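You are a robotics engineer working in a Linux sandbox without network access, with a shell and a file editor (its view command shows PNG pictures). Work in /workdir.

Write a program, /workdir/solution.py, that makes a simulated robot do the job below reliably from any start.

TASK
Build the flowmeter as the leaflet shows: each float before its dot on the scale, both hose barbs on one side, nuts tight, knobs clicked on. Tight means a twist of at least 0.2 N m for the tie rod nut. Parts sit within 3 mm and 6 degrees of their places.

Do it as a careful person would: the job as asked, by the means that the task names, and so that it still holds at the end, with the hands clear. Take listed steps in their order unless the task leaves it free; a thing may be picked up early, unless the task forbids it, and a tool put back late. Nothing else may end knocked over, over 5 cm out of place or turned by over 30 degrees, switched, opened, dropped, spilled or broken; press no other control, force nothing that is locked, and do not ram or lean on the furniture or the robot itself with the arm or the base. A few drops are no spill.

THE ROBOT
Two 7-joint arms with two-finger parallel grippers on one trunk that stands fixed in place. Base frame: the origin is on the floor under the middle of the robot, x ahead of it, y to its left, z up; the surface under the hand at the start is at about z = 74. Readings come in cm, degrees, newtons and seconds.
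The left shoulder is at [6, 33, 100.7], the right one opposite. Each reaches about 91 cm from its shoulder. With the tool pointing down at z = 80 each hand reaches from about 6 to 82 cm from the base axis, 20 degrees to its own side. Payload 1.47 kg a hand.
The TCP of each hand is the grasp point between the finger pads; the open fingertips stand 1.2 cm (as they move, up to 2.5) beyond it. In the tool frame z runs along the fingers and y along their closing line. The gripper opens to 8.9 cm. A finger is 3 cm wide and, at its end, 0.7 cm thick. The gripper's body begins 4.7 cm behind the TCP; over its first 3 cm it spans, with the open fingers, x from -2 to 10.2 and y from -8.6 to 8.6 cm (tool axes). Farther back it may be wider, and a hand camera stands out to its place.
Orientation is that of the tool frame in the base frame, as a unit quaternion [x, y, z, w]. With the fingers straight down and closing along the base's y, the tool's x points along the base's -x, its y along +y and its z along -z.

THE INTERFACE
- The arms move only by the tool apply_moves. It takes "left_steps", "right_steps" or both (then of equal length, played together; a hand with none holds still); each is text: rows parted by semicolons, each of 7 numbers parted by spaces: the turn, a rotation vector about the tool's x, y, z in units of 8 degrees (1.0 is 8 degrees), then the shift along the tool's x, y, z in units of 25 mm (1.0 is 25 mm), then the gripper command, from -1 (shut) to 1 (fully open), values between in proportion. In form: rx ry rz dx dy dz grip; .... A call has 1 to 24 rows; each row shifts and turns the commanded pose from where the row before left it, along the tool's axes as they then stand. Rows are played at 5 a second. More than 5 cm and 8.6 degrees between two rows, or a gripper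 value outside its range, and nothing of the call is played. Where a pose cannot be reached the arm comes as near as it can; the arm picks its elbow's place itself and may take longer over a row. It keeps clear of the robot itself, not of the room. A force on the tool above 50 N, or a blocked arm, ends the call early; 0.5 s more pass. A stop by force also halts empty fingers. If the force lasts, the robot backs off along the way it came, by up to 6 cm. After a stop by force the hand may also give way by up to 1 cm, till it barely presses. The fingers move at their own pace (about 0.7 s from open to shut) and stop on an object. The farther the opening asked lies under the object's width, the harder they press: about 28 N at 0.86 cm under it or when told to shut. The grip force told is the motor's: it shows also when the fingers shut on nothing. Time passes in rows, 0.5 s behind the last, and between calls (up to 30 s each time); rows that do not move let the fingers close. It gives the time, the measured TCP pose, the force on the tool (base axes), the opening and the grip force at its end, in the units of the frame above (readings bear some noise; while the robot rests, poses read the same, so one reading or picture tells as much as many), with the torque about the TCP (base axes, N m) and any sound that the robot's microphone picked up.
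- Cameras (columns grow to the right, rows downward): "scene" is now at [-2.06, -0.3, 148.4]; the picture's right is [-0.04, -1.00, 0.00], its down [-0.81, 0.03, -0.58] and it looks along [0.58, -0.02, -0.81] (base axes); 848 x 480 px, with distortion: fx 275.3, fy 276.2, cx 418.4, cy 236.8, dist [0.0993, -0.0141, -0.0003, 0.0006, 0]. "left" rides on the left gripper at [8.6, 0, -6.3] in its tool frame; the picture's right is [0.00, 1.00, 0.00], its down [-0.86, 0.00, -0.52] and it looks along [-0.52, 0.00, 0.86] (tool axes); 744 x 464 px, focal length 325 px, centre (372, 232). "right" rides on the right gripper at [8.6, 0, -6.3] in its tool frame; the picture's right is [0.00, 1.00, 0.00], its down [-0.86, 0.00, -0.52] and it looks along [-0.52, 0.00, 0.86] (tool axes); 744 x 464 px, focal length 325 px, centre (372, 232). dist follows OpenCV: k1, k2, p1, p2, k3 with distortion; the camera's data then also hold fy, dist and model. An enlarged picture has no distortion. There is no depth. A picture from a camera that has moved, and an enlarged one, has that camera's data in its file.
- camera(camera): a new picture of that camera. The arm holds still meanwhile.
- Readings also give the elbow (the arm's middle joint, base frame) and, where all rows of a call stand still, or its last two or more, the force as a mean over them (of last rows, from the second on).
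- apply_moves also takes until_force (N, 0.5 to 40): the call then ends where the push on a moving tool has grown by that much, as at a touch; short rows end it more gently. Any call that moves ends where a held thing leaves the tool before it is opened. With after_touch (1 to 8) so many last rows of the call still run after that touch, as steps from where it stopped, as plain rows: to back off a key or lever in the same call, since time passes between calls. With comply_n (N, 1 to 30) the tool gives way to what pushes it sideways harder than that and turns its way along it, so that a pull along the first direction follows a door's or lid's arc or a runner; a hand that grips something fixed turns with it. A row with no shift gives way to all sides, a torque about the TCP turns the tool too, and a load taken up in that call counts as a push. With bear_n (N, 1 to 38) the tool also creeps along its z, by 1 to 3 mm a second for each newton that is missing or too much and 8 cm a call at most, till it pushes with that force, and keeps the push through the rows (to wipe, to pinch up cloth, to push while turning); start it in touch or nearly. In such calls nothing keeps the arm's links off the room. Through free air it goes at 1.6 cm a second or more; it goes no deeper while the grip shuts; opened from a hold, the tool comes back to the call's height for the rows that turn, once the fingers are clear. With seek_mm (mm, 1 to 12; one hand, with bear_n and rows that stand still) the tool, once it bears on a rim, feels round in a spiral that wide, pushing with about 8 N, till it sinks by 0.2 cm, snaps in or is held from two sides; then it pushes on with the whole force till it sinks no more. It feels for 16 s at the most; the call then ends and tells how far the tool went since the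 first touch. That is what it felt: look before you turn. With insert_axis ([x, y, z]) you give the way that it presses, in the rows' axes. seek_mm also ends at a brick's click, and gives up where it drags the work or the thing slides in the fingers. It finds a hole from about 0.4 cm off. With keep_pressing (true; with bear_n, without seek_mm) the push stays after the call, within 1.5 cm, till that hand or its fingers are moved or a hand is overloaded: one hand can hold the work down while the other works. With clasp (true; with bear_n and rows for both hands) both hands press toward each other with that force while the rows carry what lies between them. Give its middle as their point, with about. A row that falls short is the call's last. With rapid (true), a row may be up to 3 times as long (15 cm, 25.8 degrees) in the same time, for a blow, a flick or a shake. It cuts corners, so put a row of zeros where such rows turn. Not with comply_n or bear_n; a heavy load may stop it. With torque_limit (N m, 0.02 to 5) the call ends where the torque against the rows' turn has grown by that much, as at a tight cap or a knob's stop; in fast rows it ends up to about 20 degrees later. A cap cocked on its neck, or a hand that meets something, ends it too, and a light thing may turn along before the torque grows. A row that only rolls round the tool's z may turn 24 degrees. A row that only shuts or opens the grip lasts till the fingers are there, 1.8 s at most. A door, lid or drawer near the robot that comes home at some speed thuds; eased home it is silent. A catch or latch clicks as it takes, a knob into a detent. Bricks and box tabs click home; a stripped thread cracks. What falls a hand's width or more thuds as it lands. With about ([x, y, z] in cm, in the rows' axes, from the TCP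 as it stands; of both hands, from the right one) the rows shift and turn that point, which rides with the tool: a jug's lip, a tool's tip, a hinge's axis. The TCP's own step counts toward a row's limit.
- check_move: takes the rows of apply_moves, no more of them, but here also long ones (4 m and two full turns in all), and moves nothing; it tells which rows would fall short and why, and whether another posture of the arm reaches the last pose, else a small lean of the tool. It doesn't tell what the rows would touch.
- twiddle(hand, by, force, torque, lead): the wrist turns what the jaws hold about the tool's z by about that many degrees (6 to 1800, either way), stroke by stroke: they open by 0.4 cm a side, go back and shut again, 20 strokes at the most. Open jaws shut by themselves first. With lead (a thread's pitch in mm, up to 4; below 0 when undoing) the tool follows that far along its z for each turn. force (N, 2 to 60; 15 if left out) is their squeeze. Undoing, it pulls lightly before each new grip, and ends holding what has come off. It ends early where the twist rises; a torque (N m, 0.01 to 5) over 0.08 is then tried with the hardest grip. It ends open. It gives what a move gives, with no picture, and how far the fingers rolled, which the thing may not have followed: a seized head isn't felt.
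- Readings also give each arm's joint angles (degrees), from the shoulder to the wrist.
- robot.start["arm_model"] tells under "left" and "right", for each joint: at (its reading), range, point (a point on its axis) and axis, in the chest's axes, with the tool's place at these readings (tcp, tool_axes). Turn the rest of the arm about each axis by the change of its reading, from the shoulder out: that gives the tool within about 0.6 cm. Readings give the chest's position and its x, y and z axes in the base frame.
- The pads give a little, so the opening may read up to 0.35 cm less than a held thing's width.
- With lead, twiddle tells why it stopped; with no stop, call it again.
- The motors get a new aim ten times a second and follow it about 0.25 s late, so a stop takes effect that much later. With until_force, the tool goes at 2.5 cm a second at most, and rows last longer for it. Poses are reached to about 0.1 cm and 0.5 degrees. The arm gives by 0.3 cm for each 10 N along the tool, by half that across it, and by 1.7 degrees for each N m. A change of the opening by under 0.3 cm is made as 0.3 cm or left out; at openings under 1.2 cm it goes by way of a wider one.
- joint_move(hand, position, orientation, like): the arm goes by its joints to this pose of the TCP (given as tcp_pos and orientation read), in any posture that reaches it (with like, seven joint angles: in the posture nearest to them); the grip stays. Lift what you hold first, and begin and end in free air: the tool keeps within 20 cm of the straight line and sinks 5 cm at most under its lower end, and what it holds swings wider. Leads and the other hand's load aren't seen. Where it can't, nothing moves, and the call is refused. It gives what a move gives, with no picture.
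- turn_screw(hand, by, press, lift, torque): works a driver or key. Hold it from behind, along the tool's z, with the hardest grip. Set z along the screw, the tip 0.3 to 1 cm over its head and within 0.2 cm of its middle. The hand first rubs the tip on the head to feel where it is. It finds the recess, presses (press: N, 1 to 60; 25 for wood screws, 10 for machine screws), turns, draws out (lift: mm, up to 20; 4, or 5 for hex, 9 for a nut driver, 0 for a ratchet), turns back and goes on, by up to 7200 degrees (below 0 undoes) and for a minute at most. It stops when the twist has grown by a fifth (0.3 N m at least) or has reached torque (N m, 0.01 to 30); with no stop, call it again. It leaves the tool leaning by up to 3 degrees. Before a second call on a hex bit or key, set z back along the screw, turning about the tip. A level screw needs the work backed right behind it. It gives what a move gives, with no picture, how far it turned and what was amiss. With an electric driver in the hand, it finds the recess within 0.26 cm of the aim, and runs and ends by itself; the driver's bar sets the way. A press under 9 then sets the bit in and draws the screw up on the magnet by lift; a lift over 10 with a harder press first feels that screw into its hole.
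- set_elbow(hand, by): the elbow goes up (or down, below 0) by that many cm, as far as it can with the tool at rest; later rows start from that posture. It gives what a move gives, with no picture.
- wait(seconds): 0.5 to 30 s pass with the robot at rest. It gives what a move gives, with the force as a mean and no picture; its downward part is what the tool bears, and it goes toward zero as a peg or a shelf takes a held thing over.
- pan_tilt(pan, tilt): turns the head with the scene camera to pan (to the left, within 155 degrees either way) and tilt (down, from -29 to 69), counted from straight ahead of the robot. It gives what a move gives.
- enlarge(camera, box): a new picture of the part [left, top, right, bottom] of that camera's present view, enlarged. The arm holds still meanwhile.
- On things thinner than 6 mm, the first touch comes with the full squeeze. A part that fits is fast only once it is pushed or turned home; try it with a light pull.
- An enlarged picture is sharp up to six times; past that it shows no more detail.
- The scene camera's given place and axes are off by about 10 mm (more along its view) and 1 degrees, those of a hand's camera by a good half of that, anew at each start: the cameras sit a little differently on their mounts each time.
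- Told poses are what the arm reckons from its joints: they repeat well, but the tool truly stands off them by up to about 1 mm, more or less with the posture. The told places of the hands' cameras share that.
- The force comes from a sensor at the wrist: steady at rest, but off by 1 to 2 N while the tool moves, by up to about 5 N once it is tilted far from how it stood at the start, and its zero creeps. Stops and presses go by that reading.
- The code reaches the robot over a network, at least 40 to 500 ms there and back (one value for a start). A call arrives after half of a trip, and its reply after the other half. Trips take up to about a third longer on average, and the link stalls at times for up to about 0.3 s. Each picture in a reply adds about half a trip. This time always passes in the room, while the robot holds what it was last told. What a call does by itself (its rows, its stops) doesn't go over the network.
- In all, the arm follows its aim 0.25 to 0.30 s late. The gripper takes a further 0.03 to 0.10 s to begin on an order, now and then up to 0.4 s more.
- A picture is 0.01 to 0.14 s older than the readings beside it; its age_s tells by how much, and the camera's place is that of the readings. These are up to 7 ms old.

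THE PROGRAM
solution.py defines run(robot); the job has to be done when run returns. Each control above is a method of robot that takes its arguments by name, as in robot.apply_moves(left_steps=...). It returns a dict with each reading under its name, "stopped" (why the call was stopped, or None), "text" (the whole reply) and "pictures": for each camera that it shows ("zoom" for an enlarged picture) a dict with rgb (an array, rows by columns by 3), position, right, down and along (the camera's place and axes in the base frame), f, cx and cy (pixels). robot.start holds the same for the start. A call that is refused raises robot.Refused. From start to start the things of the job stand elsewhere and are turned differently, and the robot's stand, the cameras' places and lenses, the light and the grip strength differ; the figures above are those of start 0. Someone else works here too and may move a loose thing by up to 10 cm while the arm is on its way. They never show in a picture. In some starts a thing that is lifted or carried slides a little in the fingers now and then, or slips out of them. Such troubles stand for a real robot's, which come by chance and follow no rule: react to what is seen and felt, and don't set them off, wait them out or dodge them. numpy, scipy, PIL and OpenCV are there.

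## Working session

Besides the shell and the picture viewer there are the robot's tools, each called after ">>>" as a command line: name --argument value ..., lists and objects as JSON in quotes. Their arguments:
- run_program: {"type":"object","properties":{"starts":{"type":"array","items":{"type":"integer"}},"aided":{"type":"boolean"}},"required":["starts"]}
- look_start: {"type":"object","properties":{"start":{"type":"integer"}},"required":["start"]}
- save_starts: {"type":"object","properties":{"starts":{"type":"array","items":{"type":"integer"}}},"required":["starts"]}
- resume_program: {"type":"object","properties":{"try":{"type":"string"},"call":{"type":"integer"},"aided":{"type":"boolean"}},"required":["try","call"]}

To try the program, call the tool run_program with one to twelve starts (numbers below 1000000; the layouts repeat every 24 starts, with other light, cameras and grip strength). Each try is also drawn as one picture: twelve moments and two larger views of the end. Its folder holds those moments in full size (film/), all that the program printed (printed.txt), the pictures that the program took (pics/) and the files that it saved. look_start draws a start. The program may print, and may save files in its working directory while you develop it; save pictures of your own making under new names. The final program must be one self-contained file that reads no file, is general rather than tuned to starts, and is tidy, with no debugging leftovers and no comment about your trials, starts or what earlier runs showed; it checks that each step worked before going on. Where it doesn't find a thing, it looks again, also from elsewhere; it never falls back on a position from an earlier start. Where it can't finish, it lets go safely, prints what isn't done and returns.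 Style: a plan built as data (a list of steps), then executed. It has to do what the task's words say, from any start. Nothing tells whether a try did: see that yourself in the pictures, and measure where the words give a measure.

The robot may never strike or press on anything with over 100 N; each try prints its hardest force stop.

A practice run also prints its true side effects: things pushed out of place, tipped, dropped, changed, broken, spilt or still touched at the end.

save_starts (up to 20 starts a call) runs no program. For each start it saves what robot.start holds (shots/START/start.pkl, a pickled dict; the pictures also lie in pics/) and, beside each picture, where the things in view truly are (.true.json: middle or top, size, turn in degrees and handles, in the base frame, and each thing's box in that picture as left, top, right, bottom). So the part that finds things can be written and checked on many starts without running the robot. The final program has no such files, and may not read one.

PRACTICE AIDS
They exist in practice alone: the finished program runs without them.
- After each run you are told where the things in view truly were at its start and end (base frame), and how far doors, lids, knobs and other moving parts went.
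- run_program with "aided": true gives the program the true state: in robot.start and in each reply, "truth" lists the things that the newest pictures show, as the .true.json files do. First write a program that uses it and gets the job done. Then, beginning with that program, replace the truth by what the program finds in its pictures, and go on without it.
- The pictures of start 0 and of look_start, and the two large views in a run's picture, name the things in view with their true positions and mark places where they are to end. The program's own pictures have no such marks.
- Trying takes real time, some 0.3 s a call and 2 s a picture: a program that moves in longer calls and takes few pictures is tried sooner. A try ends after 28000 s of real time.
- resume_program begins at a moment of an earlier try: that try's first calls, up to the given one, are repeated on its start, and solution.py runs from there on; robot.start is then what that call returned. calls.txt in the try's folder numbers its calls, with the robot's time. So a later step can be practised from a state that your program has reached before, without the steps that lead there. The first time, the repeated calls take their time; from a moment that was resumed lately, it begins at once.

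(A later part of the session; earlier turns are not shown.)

```bash
cd /workdir && cat src/03_fitting.py && cat dev/hooks.py && cat dev/drops.py && cat build.py
```

```text
# ---------------------------------------------------------------- pictures, and shapes fitted to them

def disc(width):
    return cv2.getStructuringElement(cv2.MORPH_ELLIPSE, (2 * round(width / 2) + 1,) * 2)


class Picture:
    """The pixels of a picture and the maps made from them. white is the table's tint in that camera, if known."""

    def __init__(self, data, white=None):
        self.rgb = np.ascontiguousarray(data["rgb"], dtype=np.uint8)
        self.f, self.centre = float(data["f"]), np.array([data["cx"], data["cy"]], float)
        self.size = np.array(self.rgb.shape[1::-1])
        self.tone = cv2.GaussianBlur(np.log(self.rgb.astype(np.float32) + 20), (0, 0), 0.8)
        red, green, blue = cv2.split(np.log(cv2.GaussianBlur(self.rgb.astype(np.float32), (0, 0), 0.8) + 8))
        self.tint = cv2.merge([red - green, green - blue, (red + green + blue) / 3])
        self.table = self.table_tint(white)
        self.maps = {}

    def table_tint(self, known):
        """The table's redness, yellowness and brightness. It is the warmest of the common pale colours."""
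        tints = cv2.blur(self.tint, (5, 5))[::4, ::4].reshape(-1, 3)
        if known is None:
            bright = tints[tints[:, 2] > 4.2]
            options = grid(spaced(-0.06, 0.3, 0.01), spaced(0, 0.34, 0.01))
            shares = np.array([(np.abs(bright[:, :2] - option) < 0.02).all(1).mean() for option in options])
            best = options[np.argmax(np.minimum(shares, 0.05) ** 2 * np.exp(6 * options.sum(1)))]
            known = np.median(bright[(np.abs(bright[:, :2] - best) < 0.04).all(1)], axis=0)
        alike = (np.abs(tints - known) < (0.05, 0.06, 0.6)).all(1)
        return np.median(tints[alike], axis=0) if alike.mean() > 0.12 else known

    @cached_property
    def colours(self):
        return self.classify(1.0)

    @cached_property
    def chill(self):
        """How much less warm than the table each pixel is. Even the clear guard shows by that."""
        return cv2.GaussianBlur((self.table - self.tint)[..., :2].sum(2), (0, 0), 1.0)

    def heed_chill(self):
        """From now on, faint steps in warmth count as edges too."""
        self.tone, self.maps = np.dstack([self.tone[..., :3], 5 * np.clip(self.chill, -0.06, 0.14)]), {}

    @cached_property
    def lines(self):
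        """The straight edges in brightness or in warmth, each as its two ends."""
        images = cv2.cvtColor(self.rgb, cv2.COLOR_RGB2GRAY), np.clip(50 + 700 * self.chill, 0, 130).astype(np.uint8)
        found = [cv2.createLineSegmentDetector(quant=1.0).detect(image)[0] for image in images]
        return np.vstack([np.zeros((0, 1, 4))] + [lines for lines in found if lines is not None]).reshape(-1, 2, 2)

    def classify(self, gain):
        """The colour of each pixel, as one of the flags TAN to GOLD. A gain over 1 makes up for pale tints."""
        redder, yellower, brighter = cv2.split(((self.tint - self.table) * (gain, gain, 1)).astype(np.float32))
        rules = ((GREEN, (redder < -0.28) & (yellower > -0.2)), (BLUE, yellower < -0.45), (RED, redder > 0.55),
                 (GOLD, yellower > 0.25), (DARK, brighter < -0.85),
                 (TAN, (np.abs(redder) < 0.06) & (np.abs(yellower - 0.02) < 0.1) & (brighter < 0.3)),
                 (WHITE, brighter > 0.22))
        return np.select([rule for _, rule in rules], [colour for colour, _ in rules], GREY).astype(np.uint8)

    def edge_maps(self, slack):
        """For eight directions: how well an edge within slack pixels runs that way."""
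        if slack not in self.maps:
            dx, dy = (cv2.Sobel(self.tone, cv2.CV_32F, *order, scale=1 / 8) for order in ((1, 0), (0, 1)))
            xx, yy, xy = (cv2.GaussianBlur((a * b).sum(2), (0, 0), 1.0) for a, b in ((dx, dx), (dy, dy), (dx, dy)))
            maps = []
            for angle in np.arange(8) * np.pi / 4:
                energy = np.maximum((xx - yy) * np.cos(angle) + 2 * xy * np.sin(angle) - 0.5 * (xx + yy), 0)
                strength = cv2.dilate(energy / (energy + 0.03 ** 2), disc(2 * slack))
                maps.append(cv2.GaussianBlur(strength, (0, 0), 0.6 * slack + 0.3))
            self.maps[slack] = (maps - 0.5 * np.mean(maps, axis=0)).astype(np.float16)
        return self.maps[slack]


class Camera:
    """A pinhole camera: its pose, focal length, centre and size."""

    def __init__(self, pose, f, centre, size):
        self.pose, self.f, self.centre, self.size = pose, f, centre, size
        self.eye = pose[:3, 3]

    def depth(self, points):
        return (points - self.eye) @ self.pose[:3, 2]

    def project(self, points):
        seen = (points - self.eye) @ self.pose[:3, :3]
        return self.centre + self.f * seen[..., :2] / np.maximum(seen[..., 2:], 0.5)

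    def at_height(self, pixels, height):
        across = (np.asarray(pixels, float) - self.centre) / self.f
        rays = np.concatenate([across, np.ones_like(across[..., :1])], -1) @ self.pose[:3, :3].T
        return self.eye + rays * (height - self.eye[2]) / np.minimum(rays[..., 2:], -1e-3)

    def inside(self, pixels, margin=0.0):
        return np.all((pixels >= margin) & (pixels <= self.size - 1 - margin), axis=-1)

    def scale(self, point):
        """Pixels to the cm at that point."""
        return self.f / np.maximum(self.depth(point), 1.0)

    def silhouette(self, placed, margin=0):
        """The pixels that these (shape, pose) pairs cover."""
        mask = np.zeros(self.size[::-1], np.uint8)
        for shape, pose in placed:
            for hull in shape.hulls:
                points = carry(pose, hull)
                if self.depth(points).min() > 0.6:
                    cv2.fillConvexPoly(mask, cv2.convexHull(np.round(self.project(points)).astype(np.int32)), 1)
        return cv2.dilate(mask, np.ones((2 * margin + 1,) * 2, np.uint8)) > 0

    def lookup(self, image, points):
        """The image's value at each point, zero outside it."""
        pixels = np.round(self.project(points)).astype(int)
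        inside = self.inside(pixels) & (self.depth(points) > 1)
        return image[pixels[..., 1] * inside, pixels[..., 0] * inside] * inside


class View(Camera):
    """A picture, where its camera stood, and the (shape, pose) pairs that may be in the way."""

    def __init__(self, picture, pose, screens=()):
        super().__init__(pose, picture.f, picture.centre, picture.size)
        self.picture, self.screens = picture, list(screens)

    def behind(self, screens):
        return View(self.picture, self.pose, self.screens + list(screens))

    @cached_property
    def colours(self):
        """The picture's colours, zero where a screen is."""
        return self.picture.colours * ~self.silhouette(self.screens, 4)

    def screened(self, points):
        hidden = np.zeros(len(points), bool)
        for shape, pose in self.screens:
            back, live = inverse(pose), np.flatnonzero(~hidden)
            hidden[live] = shape.hides(carry(back, points[live]), carry(back, self.eye))
        return hidden

    def outline(self, shape, pose, spacing=5.0, margin=2.0):
        """The edge points that should show (in the shape's frame), their pixels and the edges' normals."""
        eye = carry(inverse(pose), self.eye)
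        step = max(spacing / self.scale(carry(pose, shape.middle)), shape.radius / 100)
        points, directions, marked = shape.edges(eye, step)
        placed = carry(pose, points)
        pixels = self.project(placed)
        along = self.project(placed + 0.01 * directions @ pose[:3, :3].T) - pixels
        keep = np.flatnonzero(self.inside(pixels, margin) & (self.depth(placed) > 2)
                              & (np.linalg.norm(along, axis=1) > 0.002 * self.scale(placed)))
        keep = keep[~shape.hides(points[keep], eye, np.where(marked[keep], 0.45, 0.03))]
        keep = keep[~self.screened(placed[keep])]
        return points[keep], pixels[keep], unit(along[keep, ::-1] * (1, -1))

    def nearest_edges(self, pixels, normals, reach):
        """How far along each normal the likeliest edge lies, and how clear it is (0 to 1)."""
        if not len(pixels):
            return np.zeros(0), np.zeros(0)
        offsets = np.arange(-np.ceil(reach) - 2, np.ceil(reach) + 2.1, 0.5)
        beside = normals[:, None, None, ::-1] * (1, -1) * np.arange(-2, 3)[:, None]
        places = pixels[:, None, None] + normals[:, None, None] * offsets[:, None, None] + beside
        profile = cv2.remap(self.picture.tone, places.reshape(len(pixels), -1, 2).astype(np.float32), None,
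                            cv2.INTER_LINEAR, borderMode=cv2.BORDER_REPLICATE).reshape(*places.shape[:3], -1).mean(2)
        slope = np.linalg.norm(profile[:, 2:] - profile[:, :-2], axis=2)
        before, here, after, offsets = slope[:, :-2], slope[:, 1:-1], slope[:, 2:], offsets[2:-2]
        clear = np.where((here >= before) & (here > after), np.clip((here - 0.012) / (here + 0.04), 0, 1), 0)
        best = np.argmax(clear * np.sqrt(here) * np.exp(-2 * (offsets / reach) ** 2), axis=1)
        pick = np.arange(len(pixels)), best
        bend = np.minimum(before[pick] - 2 * here[pick] + after[pick], -1e-9)
        return offsets[best] + np.clip(0.25 * (before[pick] - after[pick]) / bend, -0.5, 0.5), clear[pick]

    def support(self, shape, pose):
        """How many points of the shape's edges the picture shows in place, and how many were tested."""
        _, pixels, normals = self.outline(shape, pose)
        slack = 0.6 + 0.04 * self.scale(carry(pose, shape.middle))
        offset, clear = self.nearest_edges(pixels, normals, 2 * slack)
        return (np.minimum(2.5 * clear, 1) * np.exp(-0.5 * (offset / slack) ** 4)).sum(), len(pixels)


def align(scene, spread, reaches, start=None):
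    """Fits numbers to pictures. scene(numbers) lists (view, shape, pose); spread is their doubt about zero."""
    spread = np.asarray(spread, float)
    numbers = np.zeros(len(spread)) if start is None else np.array(start, float)
    for reach in reaches:
        matches = []
        for view, shape, pose in scene(numbers):
            points, pixels, normals = view.outline(shape, pose)
            offset, clear = view.nearest_edges(pixels, normals, reach)
            matches.append((points, normals, (pixels * normals).sum(1) + offset, clear))

        def misfit(numbers):
            return np.concatenate([(view.project(carry(pose, points)) * normals).sum(1) - found for
                                   (view, _, pose), (points, normals, found, _) in zip(scene(numbers), matches)])

        error, clear = misfit(numbers), np.concatenate([match[3] for match in matches])
        slopes = np.column_stack([(misfit(numbers + 1e-3 * step) - error) / 1e-3 for step in np.eye(len(spread))])
        change = np.zeros(len(spread))
        for width in np.linspace(0.6, 0.25, 6) * reach:
            weighted = slopes.T * clear / (1 + ((error + slopes @ change) / width) ** 2) ** 2 / 4
            change = -np.linalg.solve(weighted @ slopes + np.diag(spread ** -2),
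                                      weighted @ error + numbers / spread ** 2)
        numbers += change
    return numbers


def edge_scores(view, shape, pose, motions, slack):
    """How well the shape's edges meet the picture's after each of many small motions in its frame."""
    points, _, normals = view.outline(shape, pose, spacing=max(4, 1.5 * slack), margin=-20)
    if len(points) < 8:
        return np.zeros(len(motions))
    thin = len(points) // 250 + 1
    way = np.round(np.arctan2(normals[::thin, 1], normals[::thin, 0]) * 8 / np.pi).astype(int) % 8
    maps, scores = view.picture.edge_maps(slack), []
    for some in np.array_split(pose @ motions, len(motions) // 2000 + 1):
        moved = np.round(view.project(carry(some, points[::thin]))).astype(int)
        inside = view.inside(moved)
        scores.append((maps[way, moved[..., 1] * inside, moved[..., 0] * inside] * inside).sum(1, dtype=float))
    return np.concatenate(scores) * thin


@dataclass
class Fit:
    pose: np.ndarray
    support: float  # the share of the tested edge points that were found in place
    tested: int

    @property
    def merit(self):
        """The support, weighted so that of two good fits the one that explains more edges wins."""
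        return self.support * (self.tested / 200) ** 0.2


def judge(views, shape, pose):
    found, tested = np.sum([view.support(shape, pose) for view in views], axis=0)
    return Fit(pose, found / (tested + 3), int(tested))


def prefer(first, second, margin):
    """The first of two fits, unless the second is better by that margin."""
    return second if second.support > first.support + margin else first


def fit(views, shape, guess, doubt, play=(0,) * 6, pivot=None, tries=3):
    """The pose near the guess that the views show.

    doubt and play hold three shifts and three turns in the pivot's frame: the first are searched through, the second
    only adjusted at the end.
    """
    doubt, spread = np.asarray(doubt, float), np.maximum(doubt, play)
    free = np.flatnonzero(spread)
    inner = shift(*shape.middle) if pivot is None else inverse(guess) @ pivot
    lever = np.radians(0.7 * np.linalg.norm(shape.corners - inner[:3, 3], axis=1).max())
    pixels = max(view.scale(carry(guess, shape.middle)) for view in views) * np.repeat([1, lever], 3)
    slack = next(s for s in (2, 3, 4, 6, 9, 13, 20, 30, 50, 200) if np.prod(doubt * pixels // (1.5 * s) * 2 + 1) < 9000)
    twists = grid(*(np.linspace(-d, d, 2 * n + 1) * (n > 0) for d, n in
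                    zip(doubt, (doubt * pixels // (1.5 * slack)).astype(int))))
    scores = sum(edge_scores(view, shape, guess, inner @ nudges(twists) @ inverse(inner), slack) for view in views)
    scores *= 1 - 0.1 * ((twists[:, free] / spread[free]) ** 2).mean(1)
    reaches = [reach for reach in (22, 14, 9, 6, 4) if reach <= 2 * slack] + [3, 2.5, 2]

    def posed(numbers):
        return guess @ inner @ nudge(np.bincount(free, numbers, 6)) @ inverse(inner)

    fits, enough = [], 0.8 * scores.max()
    while not fits or len(fits) < tries and scores.max() > max(enough, 0):
        start = twists[np.argmax(scores)]
        scores[(np.abs(twists - start) * pixels).max(1) < 3.2 * slack] = -1
        numbers = align(lambda n: [(view, shape, posed(n)) for view in views], spread[free], reaches, start[free])
        fits.append(judge(views, shape, posed(numbers)))
    return max(fits, key=lambda found: found.support)


def calibrate(shots):
    """Where a hand's camera sits in the tool frame, from (picture, opening) pairs that show the fingers."""
    picture, opening = shots[0]
    rough = fit([View(picture, MOUNT)], fingers(opening), np.eye(4), (1.2, 1.2, 1.5, 0, 0, 0), pivot=MOUNT)
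    start = np.append((inverse(rough.pose @ MOUNT) @ MOUNT)[:3, 3], np.zeros(3))
    numbers = align(lambda n: [(View(picture, MOUNT @ nudge(n)), fingers(opening), np.eye(4))
                               for picture, opening in shots], (0.7, 0.7, 1, 1, 1, 1), (9, 6, 4, 3, 3, 2, 2), start)
    mount = MOUNT @ nudge(numbers)
    return mount, judge([View(shots[-1][0], mount)], fingers(shots[-1][1]), np.eye(4)).support


def trued(views, mount, landmarks):
    """One camera's views, corrected for the tilt that the fingers leave in doubt, so that they agree on landmarks."""
    def tilted(numbers):
        tilt = inverse(mount) @ turn((*numbers[:2], 0)) @ mount
        return [View(view.picture, view.pose @ tilt, view.screens) for view in views]

    def scene(numbers):
        return [(view, shape, pose @ flat(x, y, 0, heading)) for view in tilted(numbers)
                for (shape, pose), (x, y, heading) in zip(landmarks, numbers[2:].reshape(-1, 3))]

    if not landmarks: return views  # DEV
    numbers = align(scene, [0.5, 0.5] + [0.5, 0.5, 1] * len(landmarks), (8, 6, 4, 3, 2))  # DEV
    log("trued", numbers)  # DEV
    return tilted(numbers)  # DEV
    return tilted(align(scene, [0.5, 0.5] + [0.5, 0.5, 1] * len(landmarks), (8, 6, 4, 3, 2))) if landmarks else views


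# DEV hooks
import pickle, base64, zlib, time, builtins, traceback
np.set_printoptions(precision=2, suppress=True, linewidth=200)
_B = [None]; _REC = []; _LOG = []; _LOGGING = [False]
def extra(reply):
    return [l[:120] for l in reply['text'].split('\n') if l and not l.startswith(('left', 'right', 'time_s', 'chest', 'head pan'))]
def _fmt(a):
    if isinstance(a, Fit): return 'sup %.2f/%d' % (a.support, a.tested)
    if isinstance(a, Transfer): return '%s %s cost %.1f lean %.0f/%.0f pick %s hdg %.0f/%.0f hold %s to %s' % (a.arm.side, a.thing.kind.name, a.cost, lean_of(a.pick), lean_of(a.place), a.pick[:3, 3], heading_of(a.pick[:3, 0]), heading_of(a.place[:3, 0]), a.hold[:3, 3], a.place[:3, 3])
    if isinstance(a, np.ndarray) and a.shape == (4, 4): return '%s rot %s' % (a[:3, 3], rotation_vector(a).round(1))
    return str(a)
def _stamp():
    return '[%d %.0fs]' % (len(_REC), _B[0].link.readings['time_s']) if _B[0] else ''
def log(*a):
    line = ' '.join(['  ', _stamp(), *map(_fmt, a)])
    _LOG.append(line)
    if _LOGGING[0]: builtins.print(line)
def print(*a, **k):
    if _B[0]:
        _LOG.append('!! ' + _stamp() + ' ' + ' '.join(map(str, a))); a = (_stamp(), *a)
    builtins.print(*a, **k)
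_KINDS = {k.name: k for k in SMALL + LARGE + [TUBE, SCALE, GUARD]}
def _dump(b, full=True):
    T = b.bench.things; seats = [s.seat for s in PLAN]
    ix = lambda t: next((k for k, o in enumerate(T) if o is t), None)
    return dict(calls=len(_REC), things=[(t.kind.name, t.pose.copy(), ix(t.on), next((k for k, s in enumerate(seats) if s and s.place == t.seat.place), None) if t.seat else None, t.lost, t.fallen) for t in T],
                bare=np.packbits(b.bench.bare) if full else None, rim=b.bench.rim, dots={x: k.name for x, k in b.bench.dots.items()}, ahead=b.ahead, lasts={k.name: p for k, p in b.bench.last.items() if k.name in _KINDS},
                loads=[a.load and (a.load.kind.name, a.load.pose.copy()) for a in b.arms],
                arms=[dict(aim=a.aim, opening=a.opening, parked=a.parked, mount=a.mount, table=a.table, lens=a.lens) for a in b.arms])
def _load(b, d):
    T = [Thing(_KINDS[n], p, None, None if s is None else PLAN[s].seat, *l) for n, p, o, s, *l in d['things']]
    for t, e in zip(T, d['things']): t.on = None if e[2] is None else T[e[2]]
    b.bench.things = T; b.bench.rim = d['rim']; b.bench.dots = {x: _KINDS[n] for x, n in d.get('dots', {}).items()}; b.ahead = d['ahead']; b.watch = None
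    b.bench.last = {_KINDS[n]: p for n, p in d.get('lasts', {}).items()}
    if 'last' in d: b.bench.last[_KINDS[d['kind']]] = d['last']
    if d['bare'] is not None: b.bench.bare = np.unpackbits(d['bare'])[:len(GROUND)] > 0
    for a, e in zip(b.arms, d['arms']): a.__dict__.update(e)
_STATES = {}
def mark(b, step):
    _STATES[step.name] = _dump(b)
    _LOG.append('== %s  call %d  t %.0f cpu %.0f' % (step.name, len(_REC), b.link.readings['time_s'], time.process_time()))
_call = Link.call
def _rec_call(self, control, **kw):
    r = _call(self, control, **kw)
    e = {k: v for k, v in r.items() if k not in ('pictures', 'arm_model')}
    e['pictures'] = {c: {**{k: v for k, v in p.items() if k != 'rgb'}, 'sum': int(np.asarray(p['rgb'], np.int64).sum())} for c, p in r.get('pictures', {}).items()}
    _REC.append(dict(control=control, kw=kw, reply=e, aims=[a.aim for a in _B[0].arms], state=_dump(_B[0], False) if control in ('camera', 'enlarge') else None))
    x = [l for l in extra(r) if control in ('apply_moves', 'set_elbow', 'joint_move') and 'changed by as much' not in l]
    if x: log('  robot:', x)
    return r
Link.call = _rec_call
def begin(b, plan):
    _B[0] = b
    if RESUME:
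        d = pickle.loads(zlib.decompress(base64.b64decode(RESUME))); _load(b, d)
        if 'last' in d:
            for a in b.arms: a.aim, a.opening, a.parked = a.pose, a.width, False
    names = [s.name for s in plan]
    return [s for s in plan[names.index(FIRST.replace('after ', '')) if FIRST else 0:names.index(LAST) + 1 if LAST else None] if not any(s.name.startswith(k) for k in SKIP)]
_run = run
def run(robot):
    t = time.process_time()
    try:
        _run(robot)
    except Exception:
        print(traceback.format_exc()[-900:])
    finally:
        b = _B[0]; _STATES['end'] = _dump(b)
        print('END cpu %.0f' % (time.process_time() - t))
        start = {k: v for k, v in robot.start.items() if k != 'pictures'}
        open('log.txt', 'w').write('\n'.join(_LOG) + '\n')
        pickle.dump(dict(start=start, calls=_REC, states=_STATES, opts=(RESUME, FIRST, LAST, SKIP)), open('rec.pkl', 'wb'))
def told(b, kind):
    T = [t for t in b.link.readings.get('truth', []) if kind.name in t['name']]
    return 'TRUTH %s' % [(t['centre'], t['tilt']) for t in T] if T else ''

# DEV: lets a load go in mid-carry, to try the recovery
import random
_STEP = [None]
_mark = mark
def mark(b, step):
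    _STEP[0] = step.name; _mark(b, step)
_follow = Arm.follow
def _drop_follow(self, *legs, step=4.5):
    share = DROPS.get(_STEP[0])
    if not (self.load and len(legs) == 3 and share is not None):
        return _follow(self, *legs, step=step)
    del DROPS[_STEP[0]]
    start, targets = self.aim, []
    for leg in legs:
        if len(leg) > 1 or max(np.divide(apart(self.aim, leg[0]), (0.05, 0.3))) > 1:
            targets += [self.aim] * bool(targets) + self.rows_along(leg, step); self.aim = targets[-1]
    self.aim = start
    k = int(share * len(targets)); targets = (targets + [targets[-1]] * 4)[:k + 3]
    if len(targets) > 24:
        self.play(targets[:-24]); k -= len(targets) - 24; targets = targets[-24:]
    rows = []
    for n, target in enumerate(targets):
        change, self.aim = inverse(self.aim) @ target, target
        opening = 0.0 if n < k else self.load.kind.release
        rows.append(" ".join(f"{x:.6f}" for x in (*rotation_vector(change) / 8, *change[:3, 3] / 2.5, 2 * opening / FULL_OPENING - 1)))
    at = targets[min(k + 1, len(targets) - 1)] @ self.load.pose
    print('DROP', self.load.kind.name, 'share %.2f' % share, 'at', at[:3, 3] - TABLE * Z, 'in base', carry(inverse(_B[0].bench.one(BASE).pose), at[:3, 3]))
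    self.link.call("apply_moves", **{f"{self.side}_steps": ";".join(rows)})
    self.grip(0.0); self.aim = self.pose; _B[0].dropped = at
    raise Setback("the held thing left the tool")
Arm.follow = _drop_follow
DROPS = {}
"""build.py [final] [first=STEP] [last=STEP] [skip=a,b] [from=RUNDIR]"""
import glob,sys,pickle,base64,zlib,re
o=dict(a.split('=') if '=' in a else (a,1) for a in sys.argv[1:])
s=''.join(open(f).read() for f in sorted(glob.glob('/workdir/src/[0-9]*.py')))
if 'final' in o:
    s=s.replace("    steps = begin(builder, PLAN)  # DEV\n","").replace("for step in steps:","for step in PLAN:").replace("enumerate(steps)","enumerate(PLAN)")
    s=''.join(l for l in s.splitlines(True) if not l.rstrip().endswith('# DEV'))
else:
    res=None
    if 'from' in o:
        d=pickle.load(open(glob.glob('/workdir/runs/'+o['from']+'*/rec.pkl')[0],'rb'))['states'][o['first']]; res=base64.b64encode(zlib.compress(pickle.dumps(d))).decode(); print('resume at call',d['calls'])
    s+=open('/workdir/dev/hooks.py').read()+'RESUME, FIRST, LAST, SKIP = %r, %r, %r, %r\n'%(res,o.get('first'),o.get('last'),[k for k in o.get('skip','').split(',') if k])
if 'with' in o:
    s+=''.join(open('/workdir/dev/%s.py'%k).read() for k in o['with'].split(','))
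open('/workdir/solution.py','w').write(s); compile(s,'s','exec'); print(len(s.splitlines()),'lines')
```

```bash
cd /workdir && cat dev/t13.py && cat dev/drops_data.py && cat dev/ed.py && sed -n 285,318p src/04_finding.py
```

```text
exec(open('/workdir/dev/fake.py').read()); exec(open('/workdir/dev/drops_data.py').read())
C=drop_cases(); R=Run('031'); C+=[(R,'end',dict(kind='tube guard',near=np.array([50.,5,75]),last=R.calls[27]['state']['lasts']['tube guard']),cs,dict(centre=[50.2,5.2,74.2],tilt=90,yaw=-154)) for cs in ([28,30,32],[28,30,32,34],[34,37,40,42])]; ims=[]; NV=int(sys.argv[1]); sel=list(map(int,sys.argv[2:]))
for k,(R,name,s,calls,T) in enumerate(C):
    if sel and k not in sel: continue
    B=R.bench(name); kind=_KINDS[s['kind']]; t0=time.time()
    V=[R.view(c) for c in calls[:NV]]; near=s['near']
    things=B.near(near*(1,1,0)+TABLE*Z)
    sides=[R.calls[c-1]['kw']['camera'] for c in calls[:NV]]
    V=[w for sd in ('left','right') if sd in sides for w in trued([v for v,q in zip(V,sides) if q==sd],R.states['end']['arms'][sd=='right']['mount'],placed(t for t in things if t.kind in LARGE and not t.lost))]
    [v.picture.heed_chill() for v in V]
    f=fit_tumbled(V,kind,s['last'],B)
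    c=np.array(T['centre']); mid=lambda p:carry(p,kind.shape.middle+(kind is BLOCK)*X*0)
    if not f: print(k,'none'); continue
    print(k,s['kind'],'%.1fs'%(time.time()-t0),'err %.1f sup %.2f/%d'%(np.linalg.norm(mid(f.pose)-c),f.support,f.tested),'tilt %d/%.0f yaw %d/%.0f'%(T['tilt'],angle_between(f.pose[:3,2],Z),T['yaw'],heading_of(f.pose[:3,0])),'swung %.0f'%wrap(T['yaw']-heading_of(s['last'][:3,0])),'|',' '.join(re.findall(r'\((0\.\d+, \d+, [\d.]+)',_LOG[-1])),flush=True)
def drop_cases(pre='019'):
    out=[]
    for d in sorted(glob.glob('/workdir/runs/'+pre+'*'),key=lambda s:int(s.split('start')[1])):
        R=Run(os.path.basename(d)+'/'[:0]) if False else None
        R=Run.__new__(Run); Run.__init__(R,os.path.basename(d))
        for name,s in R.states.items():
            if name.startswith('after') and 'span' in s:
                calls=[c for c in R.files if s['span'][0]<c<=s['span'][1]]
                T=[t for c in calls for t in R.calls[c-1]['reply'].get('truth',[]) if s['kind'].split()[-1] in t['name']]
                out.append((R,name,s,calls,T[-1] if T else None))
    return out
def sub(f,a,b,n=1):
    f='/workdir/src/'+[x for x in __import__('os').listdir('/workdir/src') if x.startswith(f)][0] if len(f)==2 else f
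    s=open(f).read(); assert s.count(a)>=1,(f,a); assert n==0 or s.count(a)==1,('many',f,a); open(f,'w').write(s.replace(a,b))
            middles.append(cloud.mean(0))
            yield pose


def variants(kind, pose):
    """The poses that put the box of a plate or block in much the same place."""
    box = kind.shape.solids[0]
    middle, size = (box.low + box.high) / 2, box.high - box.low
    return [pose @ frame(middle, rotation) @ frame(-middle) for rotation in Rotation.create_group("O").as_matrix()
            if np.abs(np.abs(rotation) @ size - size).max() < 1]


def fit_tumbled(views, kind, last, bench):
    """The pose of a plate or block that may lie any way near its last pose, among other things. None if none shows.

    Of poses that look alike, the one counts that the thing has come to by the shortest way.
    """
    def refined(guess, tries=1):
        found = fit(clear, kind.shape if kind is BLOCK else SLAB, guess, (0.3, 0.3, 0.3, 3, 2, 2), tries=tries)
        return replace(found, support=found.support * min(1, 1.25 * cover(found.pose)))

    def cover(pose):
        """How much of the table behind a thing in that pose is hidden by something unknown."""
        points, covered = carry(pose, kind.shape.cloud), [np.full(len(kind.shape.cloud) // 3, 0.65)]
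        for view in clear:
            behind = view.at_height(view.project(points), TABLE)
            bare = (view.lookup(view.colours, behind) > 0) & (bench.inland(behind) > 0)
            covered.append(view.lookup(view.picture.chill, behind[bare]) > 0.02)
        taken = any(np.linalg.norm(thing.middle - points.mean(0)) < 1.2 for thing in others if thing.kind in PLATES)
        return np.concatenate(covered).mean() * (not taken)

    def likelihood(found):
        facing = [view for view in views if kind.tell and carry(inverse(found.pose), view.eye)[1] < -3 or kind is BLOCK]
        shown = showing(facing, kind, found.pose) - 0.2 * len(facing) if facing else 0
```

```bash
cd /workdir && cat src/07_arm.py && cat src/02_parts.py
```

```text
# ---------------------------------------------------------------- the arms

class Link:
    """The robot's controls, its latest readings and the sounds that it has heard."""

    def __init__(self, robot):
        self.robot, self.readings, self.sounds = robot, dict(robot.start), ""

    def call(self, control, **arguments):
        try:
            reply = getattr(self.robot, control)(**arguments)
        except self.robot.Refused as refusal:
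            raise Setback(f"{control} was refused: {refusal}") from refusal
        self.readings.update(reply)
        self.sounds += str(reply.get("heard", ""))
        return reply

    def clicked(self):
        return "snap" in self.sounds or "click" in self.sounds


class Arm:
    """One arm with its gripper and camera."""

    def __init__(self, link, side):
        self.link, self.side = link, side
        start = link.readings
        self.chain = Chain(start["arm_model"][side],
                           frame(start["chest position"], np.transpose(start["chest axes"])))
        self.mount, self.table, self.lens = MOUNT, None, None
        self.aim, self.opening = self.pose, FULL_OPENING  # what it was last told
        self.load = None   # the thing in the fingers, posed in the tool frame
        self.tries = 0     # how often the load has been taken to a seat
        self.perch = None  # the height from which the hand went down to work
        self.parked = False

    def read(self, name):
        return np.array(self.link.readings[f"{self.side}_{name}"], float)

    @property
    def pose(self):
        return frame(self.read("tcp_pos"), Rotation.from_quat(self.read("orientation")).as_matrix())

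    @property
    def posture(self):
        return self.read("joint angles")

    @property
    def width(self):
        return float(self.read("width"))

    def holds(self, kind):
        """Whether the fingers have stopped on a thing of that kind's width."""
        return kind.width - min(0.35, kind.width / 2) < self.width < kind.width + 0.25

    def play(self, targets, **options):
        """Moves by one row to each target. Tells why it was stopped, if it was."""
        for first in range(0, len(targets), 24):
            rows = []
            for target in targets[first:first + 24]:
                change, self.aim = inverse(self.aim) @ target, target
                row = *rotation_vector(change) / 8, *change[:3, 3] / 2.5, 2 * self.opening / FULL_OPENING - 1
                rows.append(" ".join(f"{number:.6f}" for number in row))
            try:
                stopped = self.link.call("apply_moves", **{f"{self.side}_steps": ";".join(rows)}, **options)["stopped"]
            except Setback:
                self.aim = self.pose
                raise
            if stopped:
                self.aim = self.pose
                return stopped
        return None

    def rows_along(self, poses, step):
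        """Evenly spaced targets from the present aim through the poses."""
        poses = [self.aim, *poses]
        marks = np.cumsum([0] + [max(np.divide(apart(a, b), (step, 8))) + 1e-9 for a, b in zip(poses, poses[1:])])
        places = np.interp(spaced(0, marks[-1], 1)[1:], marks, np.arange(len(poses)))
        return [between(poses[k], poses[k + 1], place - k)
                for place, k in zip(places, np.minimum(places.astype(int), len(poses) - 2))]

    def follow(self, *legs, step=4.5):
        """Moves through free air along legs of poses, with a short halt at each corner."""
        start, targets = self.aim, []
        for leg in legs:
            if len(leg) > 1 or max(np.divide(apart(self.aim, leg[0]), (0.05, 0.3))) > 1:
                targets += [self.aim] * bool(targets) + self.rows_along(leg, step)
                self.aim = targets[-1]
        self.aim = start
        stopped = self.play(targets)
        distance, angle = apart(self.aim, self.pose)
        self.aim = self.pose
        if stopped or distance > 0.7 or angle > 3:
            raise Setback(f"the {self.side} hand did not arrive: {stopped or 'it fell short'}")

    def rise(self, height):
        self.follow([shift(z=height) @ self.aim], step=0.6)

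    def back_off(self):
        """Lifts the hand straight up to where it came down from."""
        perch, self.perch = self.perch, None
        if perch and perch > self.aim[2, 3]:
            self.rise(perch - self.aim[2, 3])

    def settle(self, goal, point):
        """Goes to a pose, and trims what is left of the error at a point that rides with the tool."""
        self.follow([goal], step=1.5)
        for _ in range(3):
            error = carry(goal, point) - carry(self.pose, point)
            if np.linalg.norm(error[:2]) < 0.055:
                break
            self.play([shift(*error[:2]) @ self.aim])

    def feel(self, goal, force, step):
        """Moves until the push on the tool has grown by that force. Tells whether it did."""
        return bool(self.play(self.rows_along([goal], step), until_force=force))

    def grip(self, opening):
        self.opening = opening
        self.play([self.aim])

    def raise_elbow(self):
        """Brings the elbow back up if it has wandered to a side."""
        if abs(self.posture[2]) > 30:
            self.link.call("set_elbow", hand=self.side, by=25)
            self.aim = self.pose

    def camera_at(self, pose):
        return Camera(pose @ self.mount, *self.lens)

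    def snap(self, point=None, span=None):
        """A picture: the whole of the camera's view, or enlarged to show span cm around a point."""
        if point is None:
            picture = Picture(self.link.call("camera", camera=self.side)["pictures"][self.side], self.table)
            self.table, self.lens = picture.table, (picture.f, picture.centre, picture.size)
            return picture
        camera = self.camera_at(self.pose)
        half = camera.size * np.clip(span * camera.scale(point) / camera.size[1], 1 / 6, 1) / 2
        middle = np.clip(camera.project(point), half, camera.size - half)
        box = [int(round(edge)) for edge in (*(middle - half), *(middle + half))]
        return Picture(self.link.call("enlarge", camera=self.side, box=box)["pictures"]["zoom"], self.table)

    def look(self, point=None, span=None):
        """A new view, with the fingers in its way."""
        picture = self.snap(point, span)
        return View(picture, self.pose @ self.mount, [(fingers(round(self.width, 2)), self.pose)])

    def held(self):
        """The load as a list of (shape, pose) pairs."""
        return [(self.load.kind.shape, self.pose @ self.load.pose)] if self.load else []

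    def calibrate(self):
        """Finds how the camera sits on the hand from the look of the fingers. Gives a wide view, taken first."""
        wide, pose, width = self.snap(), self.pose, self.width
        self.mount, _ = calibrate([(wide, width)])
        for opening in (3.5, 2.5, 4.5):
            self.grip(opening)
            close = self.snap(carry(self.pose, 1.2 * Z), 5.5)
            self.mount, support = calibrate([(wide, width), (close, self.width)])
            if support > 0.6:
                return View(wide, pose @ self.mount, [(fingers(width), pose)])
        self.mount = MOUNT
        raise Setback(f"the {self.side} camera does not show the fingers clearly")
# ---------------------------------------------------------------- the things of the job, and the gripper

TABLE = 74.0
TAN, GREY, DARK, WHITE, GREEN, BLUE, RED, GOLD = (1 << k for k in range(8))
NEUTRAL = GREY | DARK | WHITE
COLUMNS, RODS, SLOT = (-3.8, 0.0, 3.8), (-8.0, 8.0), 2.7
FLOOR, DECK, SHOULDER, ROD_TOP = 2.2, 3.6, 13.3, 16.5


@dataclass(eq=False)
class Kind:
    """A sort of thing. Its frame lies at the middle of its bottom; x points to a barb, y to the back."""
    name: str
    shape: Shape
    colour: int = 0           # of a small round part
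    patches: tuple = ()       # (points, colours) by which a large thing is searched
    tell: tuple = ()          # (points, colours) that tell which way round it stands
    headings: tuple = (0,)    # turns about z that leave its outline much the same
    holds: tuple = ()         # (kind, pose) of what stands in it at first
    width: float = 0.0        # between the fingers
    opening: float = 0.0      # the opening with which it is approached
    release: float = 0.0      # the opening that lets it go, and approaches it where room is short
    zone: tuple = (0.0, 0.0)  # the heights between which it is held
    offsets: tuple = (0.0,)   # the places along x where it may be held
    round: bool = True

    @property
    def beacon(self):
        """The colour by which a fallen round part is searched, and the height on its axis at which that shows."""
        return (self.colour, self.shape.middle[2]) if self.colour else (BLUE, self.shape.high[2] - 0.3)


@dataclass(eq=False)
class Thing:
    kind: Kind
    pose: np.ndarray
    on: "Thing" = None    # what it stands in or on, if not the table
    seat: "Seat" = None   # where it has been built in
    lost: bool = False    # it has not turned out to be where it was seen
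    fallen: bool = False  # it has been measured as it lies, from two sides

    @property
    def middle(self):
        return carry(self.pose, self.kind.shape.middle)


@dataclass(eq=False)
class Seat:
    """A place for a part. Heights count from the table."""
    kind: Kind
    place: tuple         # where the part ends up, in the base's frame
    mouth: float         # the height at which it meets what takes it
    level: float         # the fingers stay above this height...
    rim: float = np.inf  # ...within this distance of the part's axis
    into: Kind = None    # the part that takes it, if not the base
    drop: float = 0.0    # how far above its end it is let go
    lean: float = 70.0   # how far the hand may lean
    firm: bool = True    # whether it is lowered until it bears on something
    push: float = 8.0    # the force at which the lowering ends


def around(half_length, half_width, sides=slice(None)):
    """Points on the table in front of a footprint, at its ends and behind it."""
    along, across = spaced(-half_length, half_length, 2.5), spaced(-half_width, half_width, 2.5)
    rows = [grid(along, [-half_width - 1.2], [0]), grid([-half_length - 1.5, half_length + 1.5], across, [0]),
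            grid(along, [half_width + 1.2], [0])]
    return np.vstack(rows[sides])


def turned(name, profile, colour, **options):
    return Kind(name, Shape([Lathe(profile)]), colour, **options)


def plate_kind(name, clear, marks=(), tell=()):
    return Kind(name, Shape([Box((-5.5, 5.5), (-0.2, 0.2), (0, 10.6), clear=clear)], marks), tell=tell, round=False,
                width=0.4, opening=2.0, release=1.0, zone=(8.7, 10.6),
                offsets=(-2.7, -2.3, -1.9, -1.5, -1.1, 1.1, 1.5, 1.9, 2.3, 2.7))


ALONG_X = turn(Y, 90)
BASE = Kind("base", Shape(
    [Box((-10.48, 10.48), (-4.97, 4.97), (0, 1.15)), Box((-9.5, 9.5), (-3.4, 3.4), (1.15, DECK))]
    + [Lathe([(0, DECK), (0.89, DECK), (0.89, SHOULDER), (0.4, SHOULDER), (0.4, 16.25), (0.3, ROD_TOP), (0, ROD_TOP)],
             shift(x)) for x in RODS]
    + [cylinder(0.4, 9.5, 11.5, shift(z=2.4) @ ALONG_X, edged=False, clear=True)],
    [Ring(radius, shift(x, 0, DECK - depth)) for x in COLUMNS for radius, depth in ((1.56, 0), (1.41, 0.16))]
    + [oblong((-5.6, 5.6), (y - 0.385, y + 0.385), shift(z=DECK)) for y in (-SLOT, SLOT)]),
    patches=((grid(spaced(-9, 9, 3), (-2.6, 0, 2.6), [DECK]), NEUTRAL),
             (grid(spaced(-9.7, 9.7, 4), (-4.3, 4.3), [1.15]), GREY | DARK),
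             (grid(RODS, [0], (6, 9, 12)), DARK), (around(10.5, 5.5), TAN)),
    tell=(grid((10.2, 10.6, 11.0), [0], (2.4, 2.55)), GOLD), headings=(0, 180))
BLOCK = Kind("valve block", Shape(
    [Box((-9.48, 9.48), (-1.59, 1.59), (0, 2.4))]
    + [Lathe([(0, 2.4), (0.8, 2.4), (0.8, 2.82), (0.295, 2.82), (0.295, 3.68), (0.19, 3.8), (0, 3.8)], shift(x))
       for x in COLUMNS]
    + [cylinder(0.4, 9.5, 11.5, shift(z=1.2) @ ALONG_X, edged=False, clear=True)],
    [Ring(0.445, shift(x, 0, 2.4)) for x in RODS]),
    patches=((grid(spaced(-8.7, 8.7, 2), (-1, 1), [2.4]), NEUTRAL | GOLD), (grid(COLUMNS, (-0.5, 0.5), [2.8]), GOLD),
             (around(10, 2.2), TAN)),
    tell=(grid((10.2, 10.6, 11.0), [0], (1.2, 1.35)), GOLD), headings=(0, 180),
    width=3.2, opening=4.4, release=4.0, zone=(0.4, 2.4), offsets=(0.0, -2.0, 2.0), round=False)
DOTS = grid(COLUMNS, [-0.2], [9.55])
SCALE = plate_kind("scale plate", False, tell=(DOTS, BLUE | RED | GOLD))
GUARD = plate_kind("tube guard", True, [Line((-5.2, -0.2, 0), (-5.2, -0.2, 10.2), (5.2, -0.2, 10.2), (5.2, -0.2, 0))])
PLATES, SLAB = (SCALE, GUARD), SCALE.shape
TUBE = Kind("flow tube", Shape(
    [cylinder(0.99, 0, 8.9), cylinder(1.0, 8.9, 10.5, edged=False, clear=True)],
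    [Ring(1.0, shift(z=height)) for height in (2.0, 2.52, 10.0, 10.39)]),
    tell=(grid((-0.3, 0.3), (-0.3, 0.3), [2.26]), WHITE), width=2.0, opening=4.0, release=2.8, zone=(8.0, 10.5))
ROD = Kind("tie rod", Shape([cylinder(0.89, DECK, SHOULDER), cylinder(0.4, SHOULDER, ROD_TOP)]),
           width=1.79, opening=4.2, release=4.2, zone=(10.6, SHOULDER))
CUP = turned("seal cup", [(0.4, 0), (1.376, 0), (1.376, 2.3), (1.18, 2.3), (1.035, 2.16), (1.035, 0.4), (0.4, 0.4)],
             GREEN, width=1.9, opening=4.2, release=3.3, zone=(0.2, 2.3))
FLOATS = [turned(f"{name} float", [(0, 0), (0.38, 0), (0.6, 0.39), (0.6, 2.12), (0.5, 2.22), (0, 2.22)],
                 colour, width=1.2, opening=2.6, release=1.8, zone=(0.45, 2.1))
          for name, colour in (("blue", BLUE), ("red", RED), ("gold", GOLD))]
STOP = turned("float stop", [(0, 0), (0.52, 0), (0.68, 0.12), (0.68, 0.7), (1, 0.7), (1, 1.6), (0.8, 1.8), (0, 1.8)],
              WHITE, width=2.0, opening=3.6, release=2.8, zone=(0.7, 1.6))
NUT = turned("nut", [(0.53, 0), (0.76, 0), (0.82, 0.39), (1.27, 0.39), (1.27, 1.39), (0.476, 1.39), (0.42, 0.1)],
             GOLD, width=2.55, opening=4.1, release=3.4, zone=(0.39, 1.39))
KNOB = turned("knob", [(0.4, 0), (0.973, 0), (0.973, 1.53), (0.853, 1.69), (0, 1.69), (0, 1.1), (0.4, 1.1)],
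              DARK, width=2.0, opening=3.6, release=2.8, zone=(0.2, 1.53))
SMALL = [CUP, *FLOATS, STOP, NUT, KNOB]

PEGS = [shift(x, 6.5, 1.5) for x in (-6.5, 0, 6.5)]
RACK = Kind("rack", Shape(
    [Box((-9.5, 9.5), (-9.5, 9.5), (0, 1.5))] + [cylinder(0.65, 0, 2.4, peg, edged=False, clear=True) for peg in PEGS],
    [Ring(0.63, shift(x, y, 1.5)) for x in (-6.5, 0, 6.5) for y in (-7.0, -0.5)]),
    patches=((grid(spaced(-8.5, 8.5, 3), spaced(-8.5, 8.5, 3), [1.5]), GREY | DARK), (around(9.5, 9.5), TAN)),
    headings=(0, 90, 180, 270), holds=tuple((TUBE, peg) for peg in PEGS))
STAND = Kind("stand", Shape(
    [Box((-6, 6), (-4, 4), (0, 0.6))]
    + [Box((-6, 6), (side * inner, side * outer), (0.6, 2.4)) for side in (-1, 1)
       for inner, outer in ((1.6, 2.54), (3.08, 4))]),
    patches=((grid(spaced(-5, 5, 2.5), (-3.5, -1.5, 0.5), [2]), GREY | DARK),
             (grid((-4.8, -2, 2, 4.8), [2.6], (7.5, 9, 10.5)), WHITE | GREY), (around(6, 4), TAN)),
    tell=(np.vstack([DOTS + (x, 2.8, 0.6) for x in (-0.3, 0, 0.3)]), BLUE | RED | GOLD),
    holds=((GUARD, shift(0, -2.8, 0.6)), (SCALE, shift(0, 2.8, 0.6))))
BOARD = turn(X, 60)
LEAFLET = Kind("leaflet", Shape(
    [Box((-21.2, 21.2), (0, 30.4), (-0.3, 0), BOARD), Box((-21.2, 21.2), (15, 19.5), (0, 25), edged=False, clear=True),
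     Box((-21.2, 21.2), (7, 15), (0, 11), edged=False, clear=True)],
    [oblong((5.6, 19.5), (1.3, 7.85), BOARD)]),
    patches=((carry(BOARD, grid((-20.4, -10, 0, 10, 20.4), (0.6, 9, 18.5, 27.5), [0])), WHITE),
             (carry(BOARD, grid(spaced(6.5, 18.5, 3), (2, 7), [0])), GREY | DARK),
             (grid(spaced(-20, 20, 4), [-1.5], [0]), TAN), (grid((-23.5, 23.5), (1, 4, 7), [0]), TAN)))
LARGE = [LEAFLET, RACK, BASE, STAND, BLOCK]
STOCK = {BASE: 1, LEAFLET: 1, CUP: 3, TUBE: 3, STOP: 3, GUARD: 1, SCALE: 1, BLOCK: 1, NUT: 2, KNOB: 3,
         **{kind: 1 for kind in FLOATS}}

FULL_OPENING = 8.87
BODY = Shape([Box((-2.7, 2.7), (-5.2, 5.2), (-9, -4.7)), Box((-3.7, 3.7), (-5.3, 5.3), (-18, -9)),
              cylinder(4.6, -30, -18), Box((-5.5, -3), (-1.7, 1.7), (-12, -8.3)),
              Box((3, 8.5), (-1, 1), (-12.3, -8)), Box((7.5, 11.1), (-1.4, 1.4), (-9.8, -6.3))])
FINGERS_DOWN = turn(Y, 180)
MOUNT = frame((8.6, 0, -6.3), np.column_stack([Y, unit((-0.856, 0, -0.517)), unit((-0.517, 0, 0.856))]))


def fingertip(opening):
    """How far the fingertips stand beyond the TCP."""
    return np.sqrt(5.41 ** 2 - (opening / 2 - 0.92) ** 2) - 2.89


@lru_cache(maxsize=64)
def fingers(opening):
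    """The fingers and their links, marked where the hand's own camera sees sharp edges."""
    tip, half, solids, marks = fingertip(opening), opening / 2, [], []
    for side in (-1, 1):
        at = shift(0, side * half, tip)
        solids += [Box((-x, x), (side * inner, side * outer), zs, at, edged=False) for x, inner, outer, zs in (
            (1.57, 0, 0.7, (-4.1, 0)), (0.85, 0.7, 1.35, (-4.1, -0.9)), (1.35, 0.2, 2.4, (-5.3, -3.9)),
            (1.35, 0.2, min(5.2 - 0.05 * opening, 8.6 - half), (-8.5 - tip, -5.1)))]
        marks += [Line(*[(x, side * y, z) for x, y, z in line], pose=at) for line in (
            ((1.574, 0.7, -0.5), (1.574, 0.7, -3.6)), ((1.454, 0.25, -0.143), (1.454, 0.6, -0.143)),
            ((1.457, 0, -0.7), (1.457, 0, -3.4)), ((-1.457, 0, -0.7), (-1.457, 0, -3.4)),
            ((1, 0, -0.17), (-1, 0, -0.17)))]
    return Shape(solids, marks)
```

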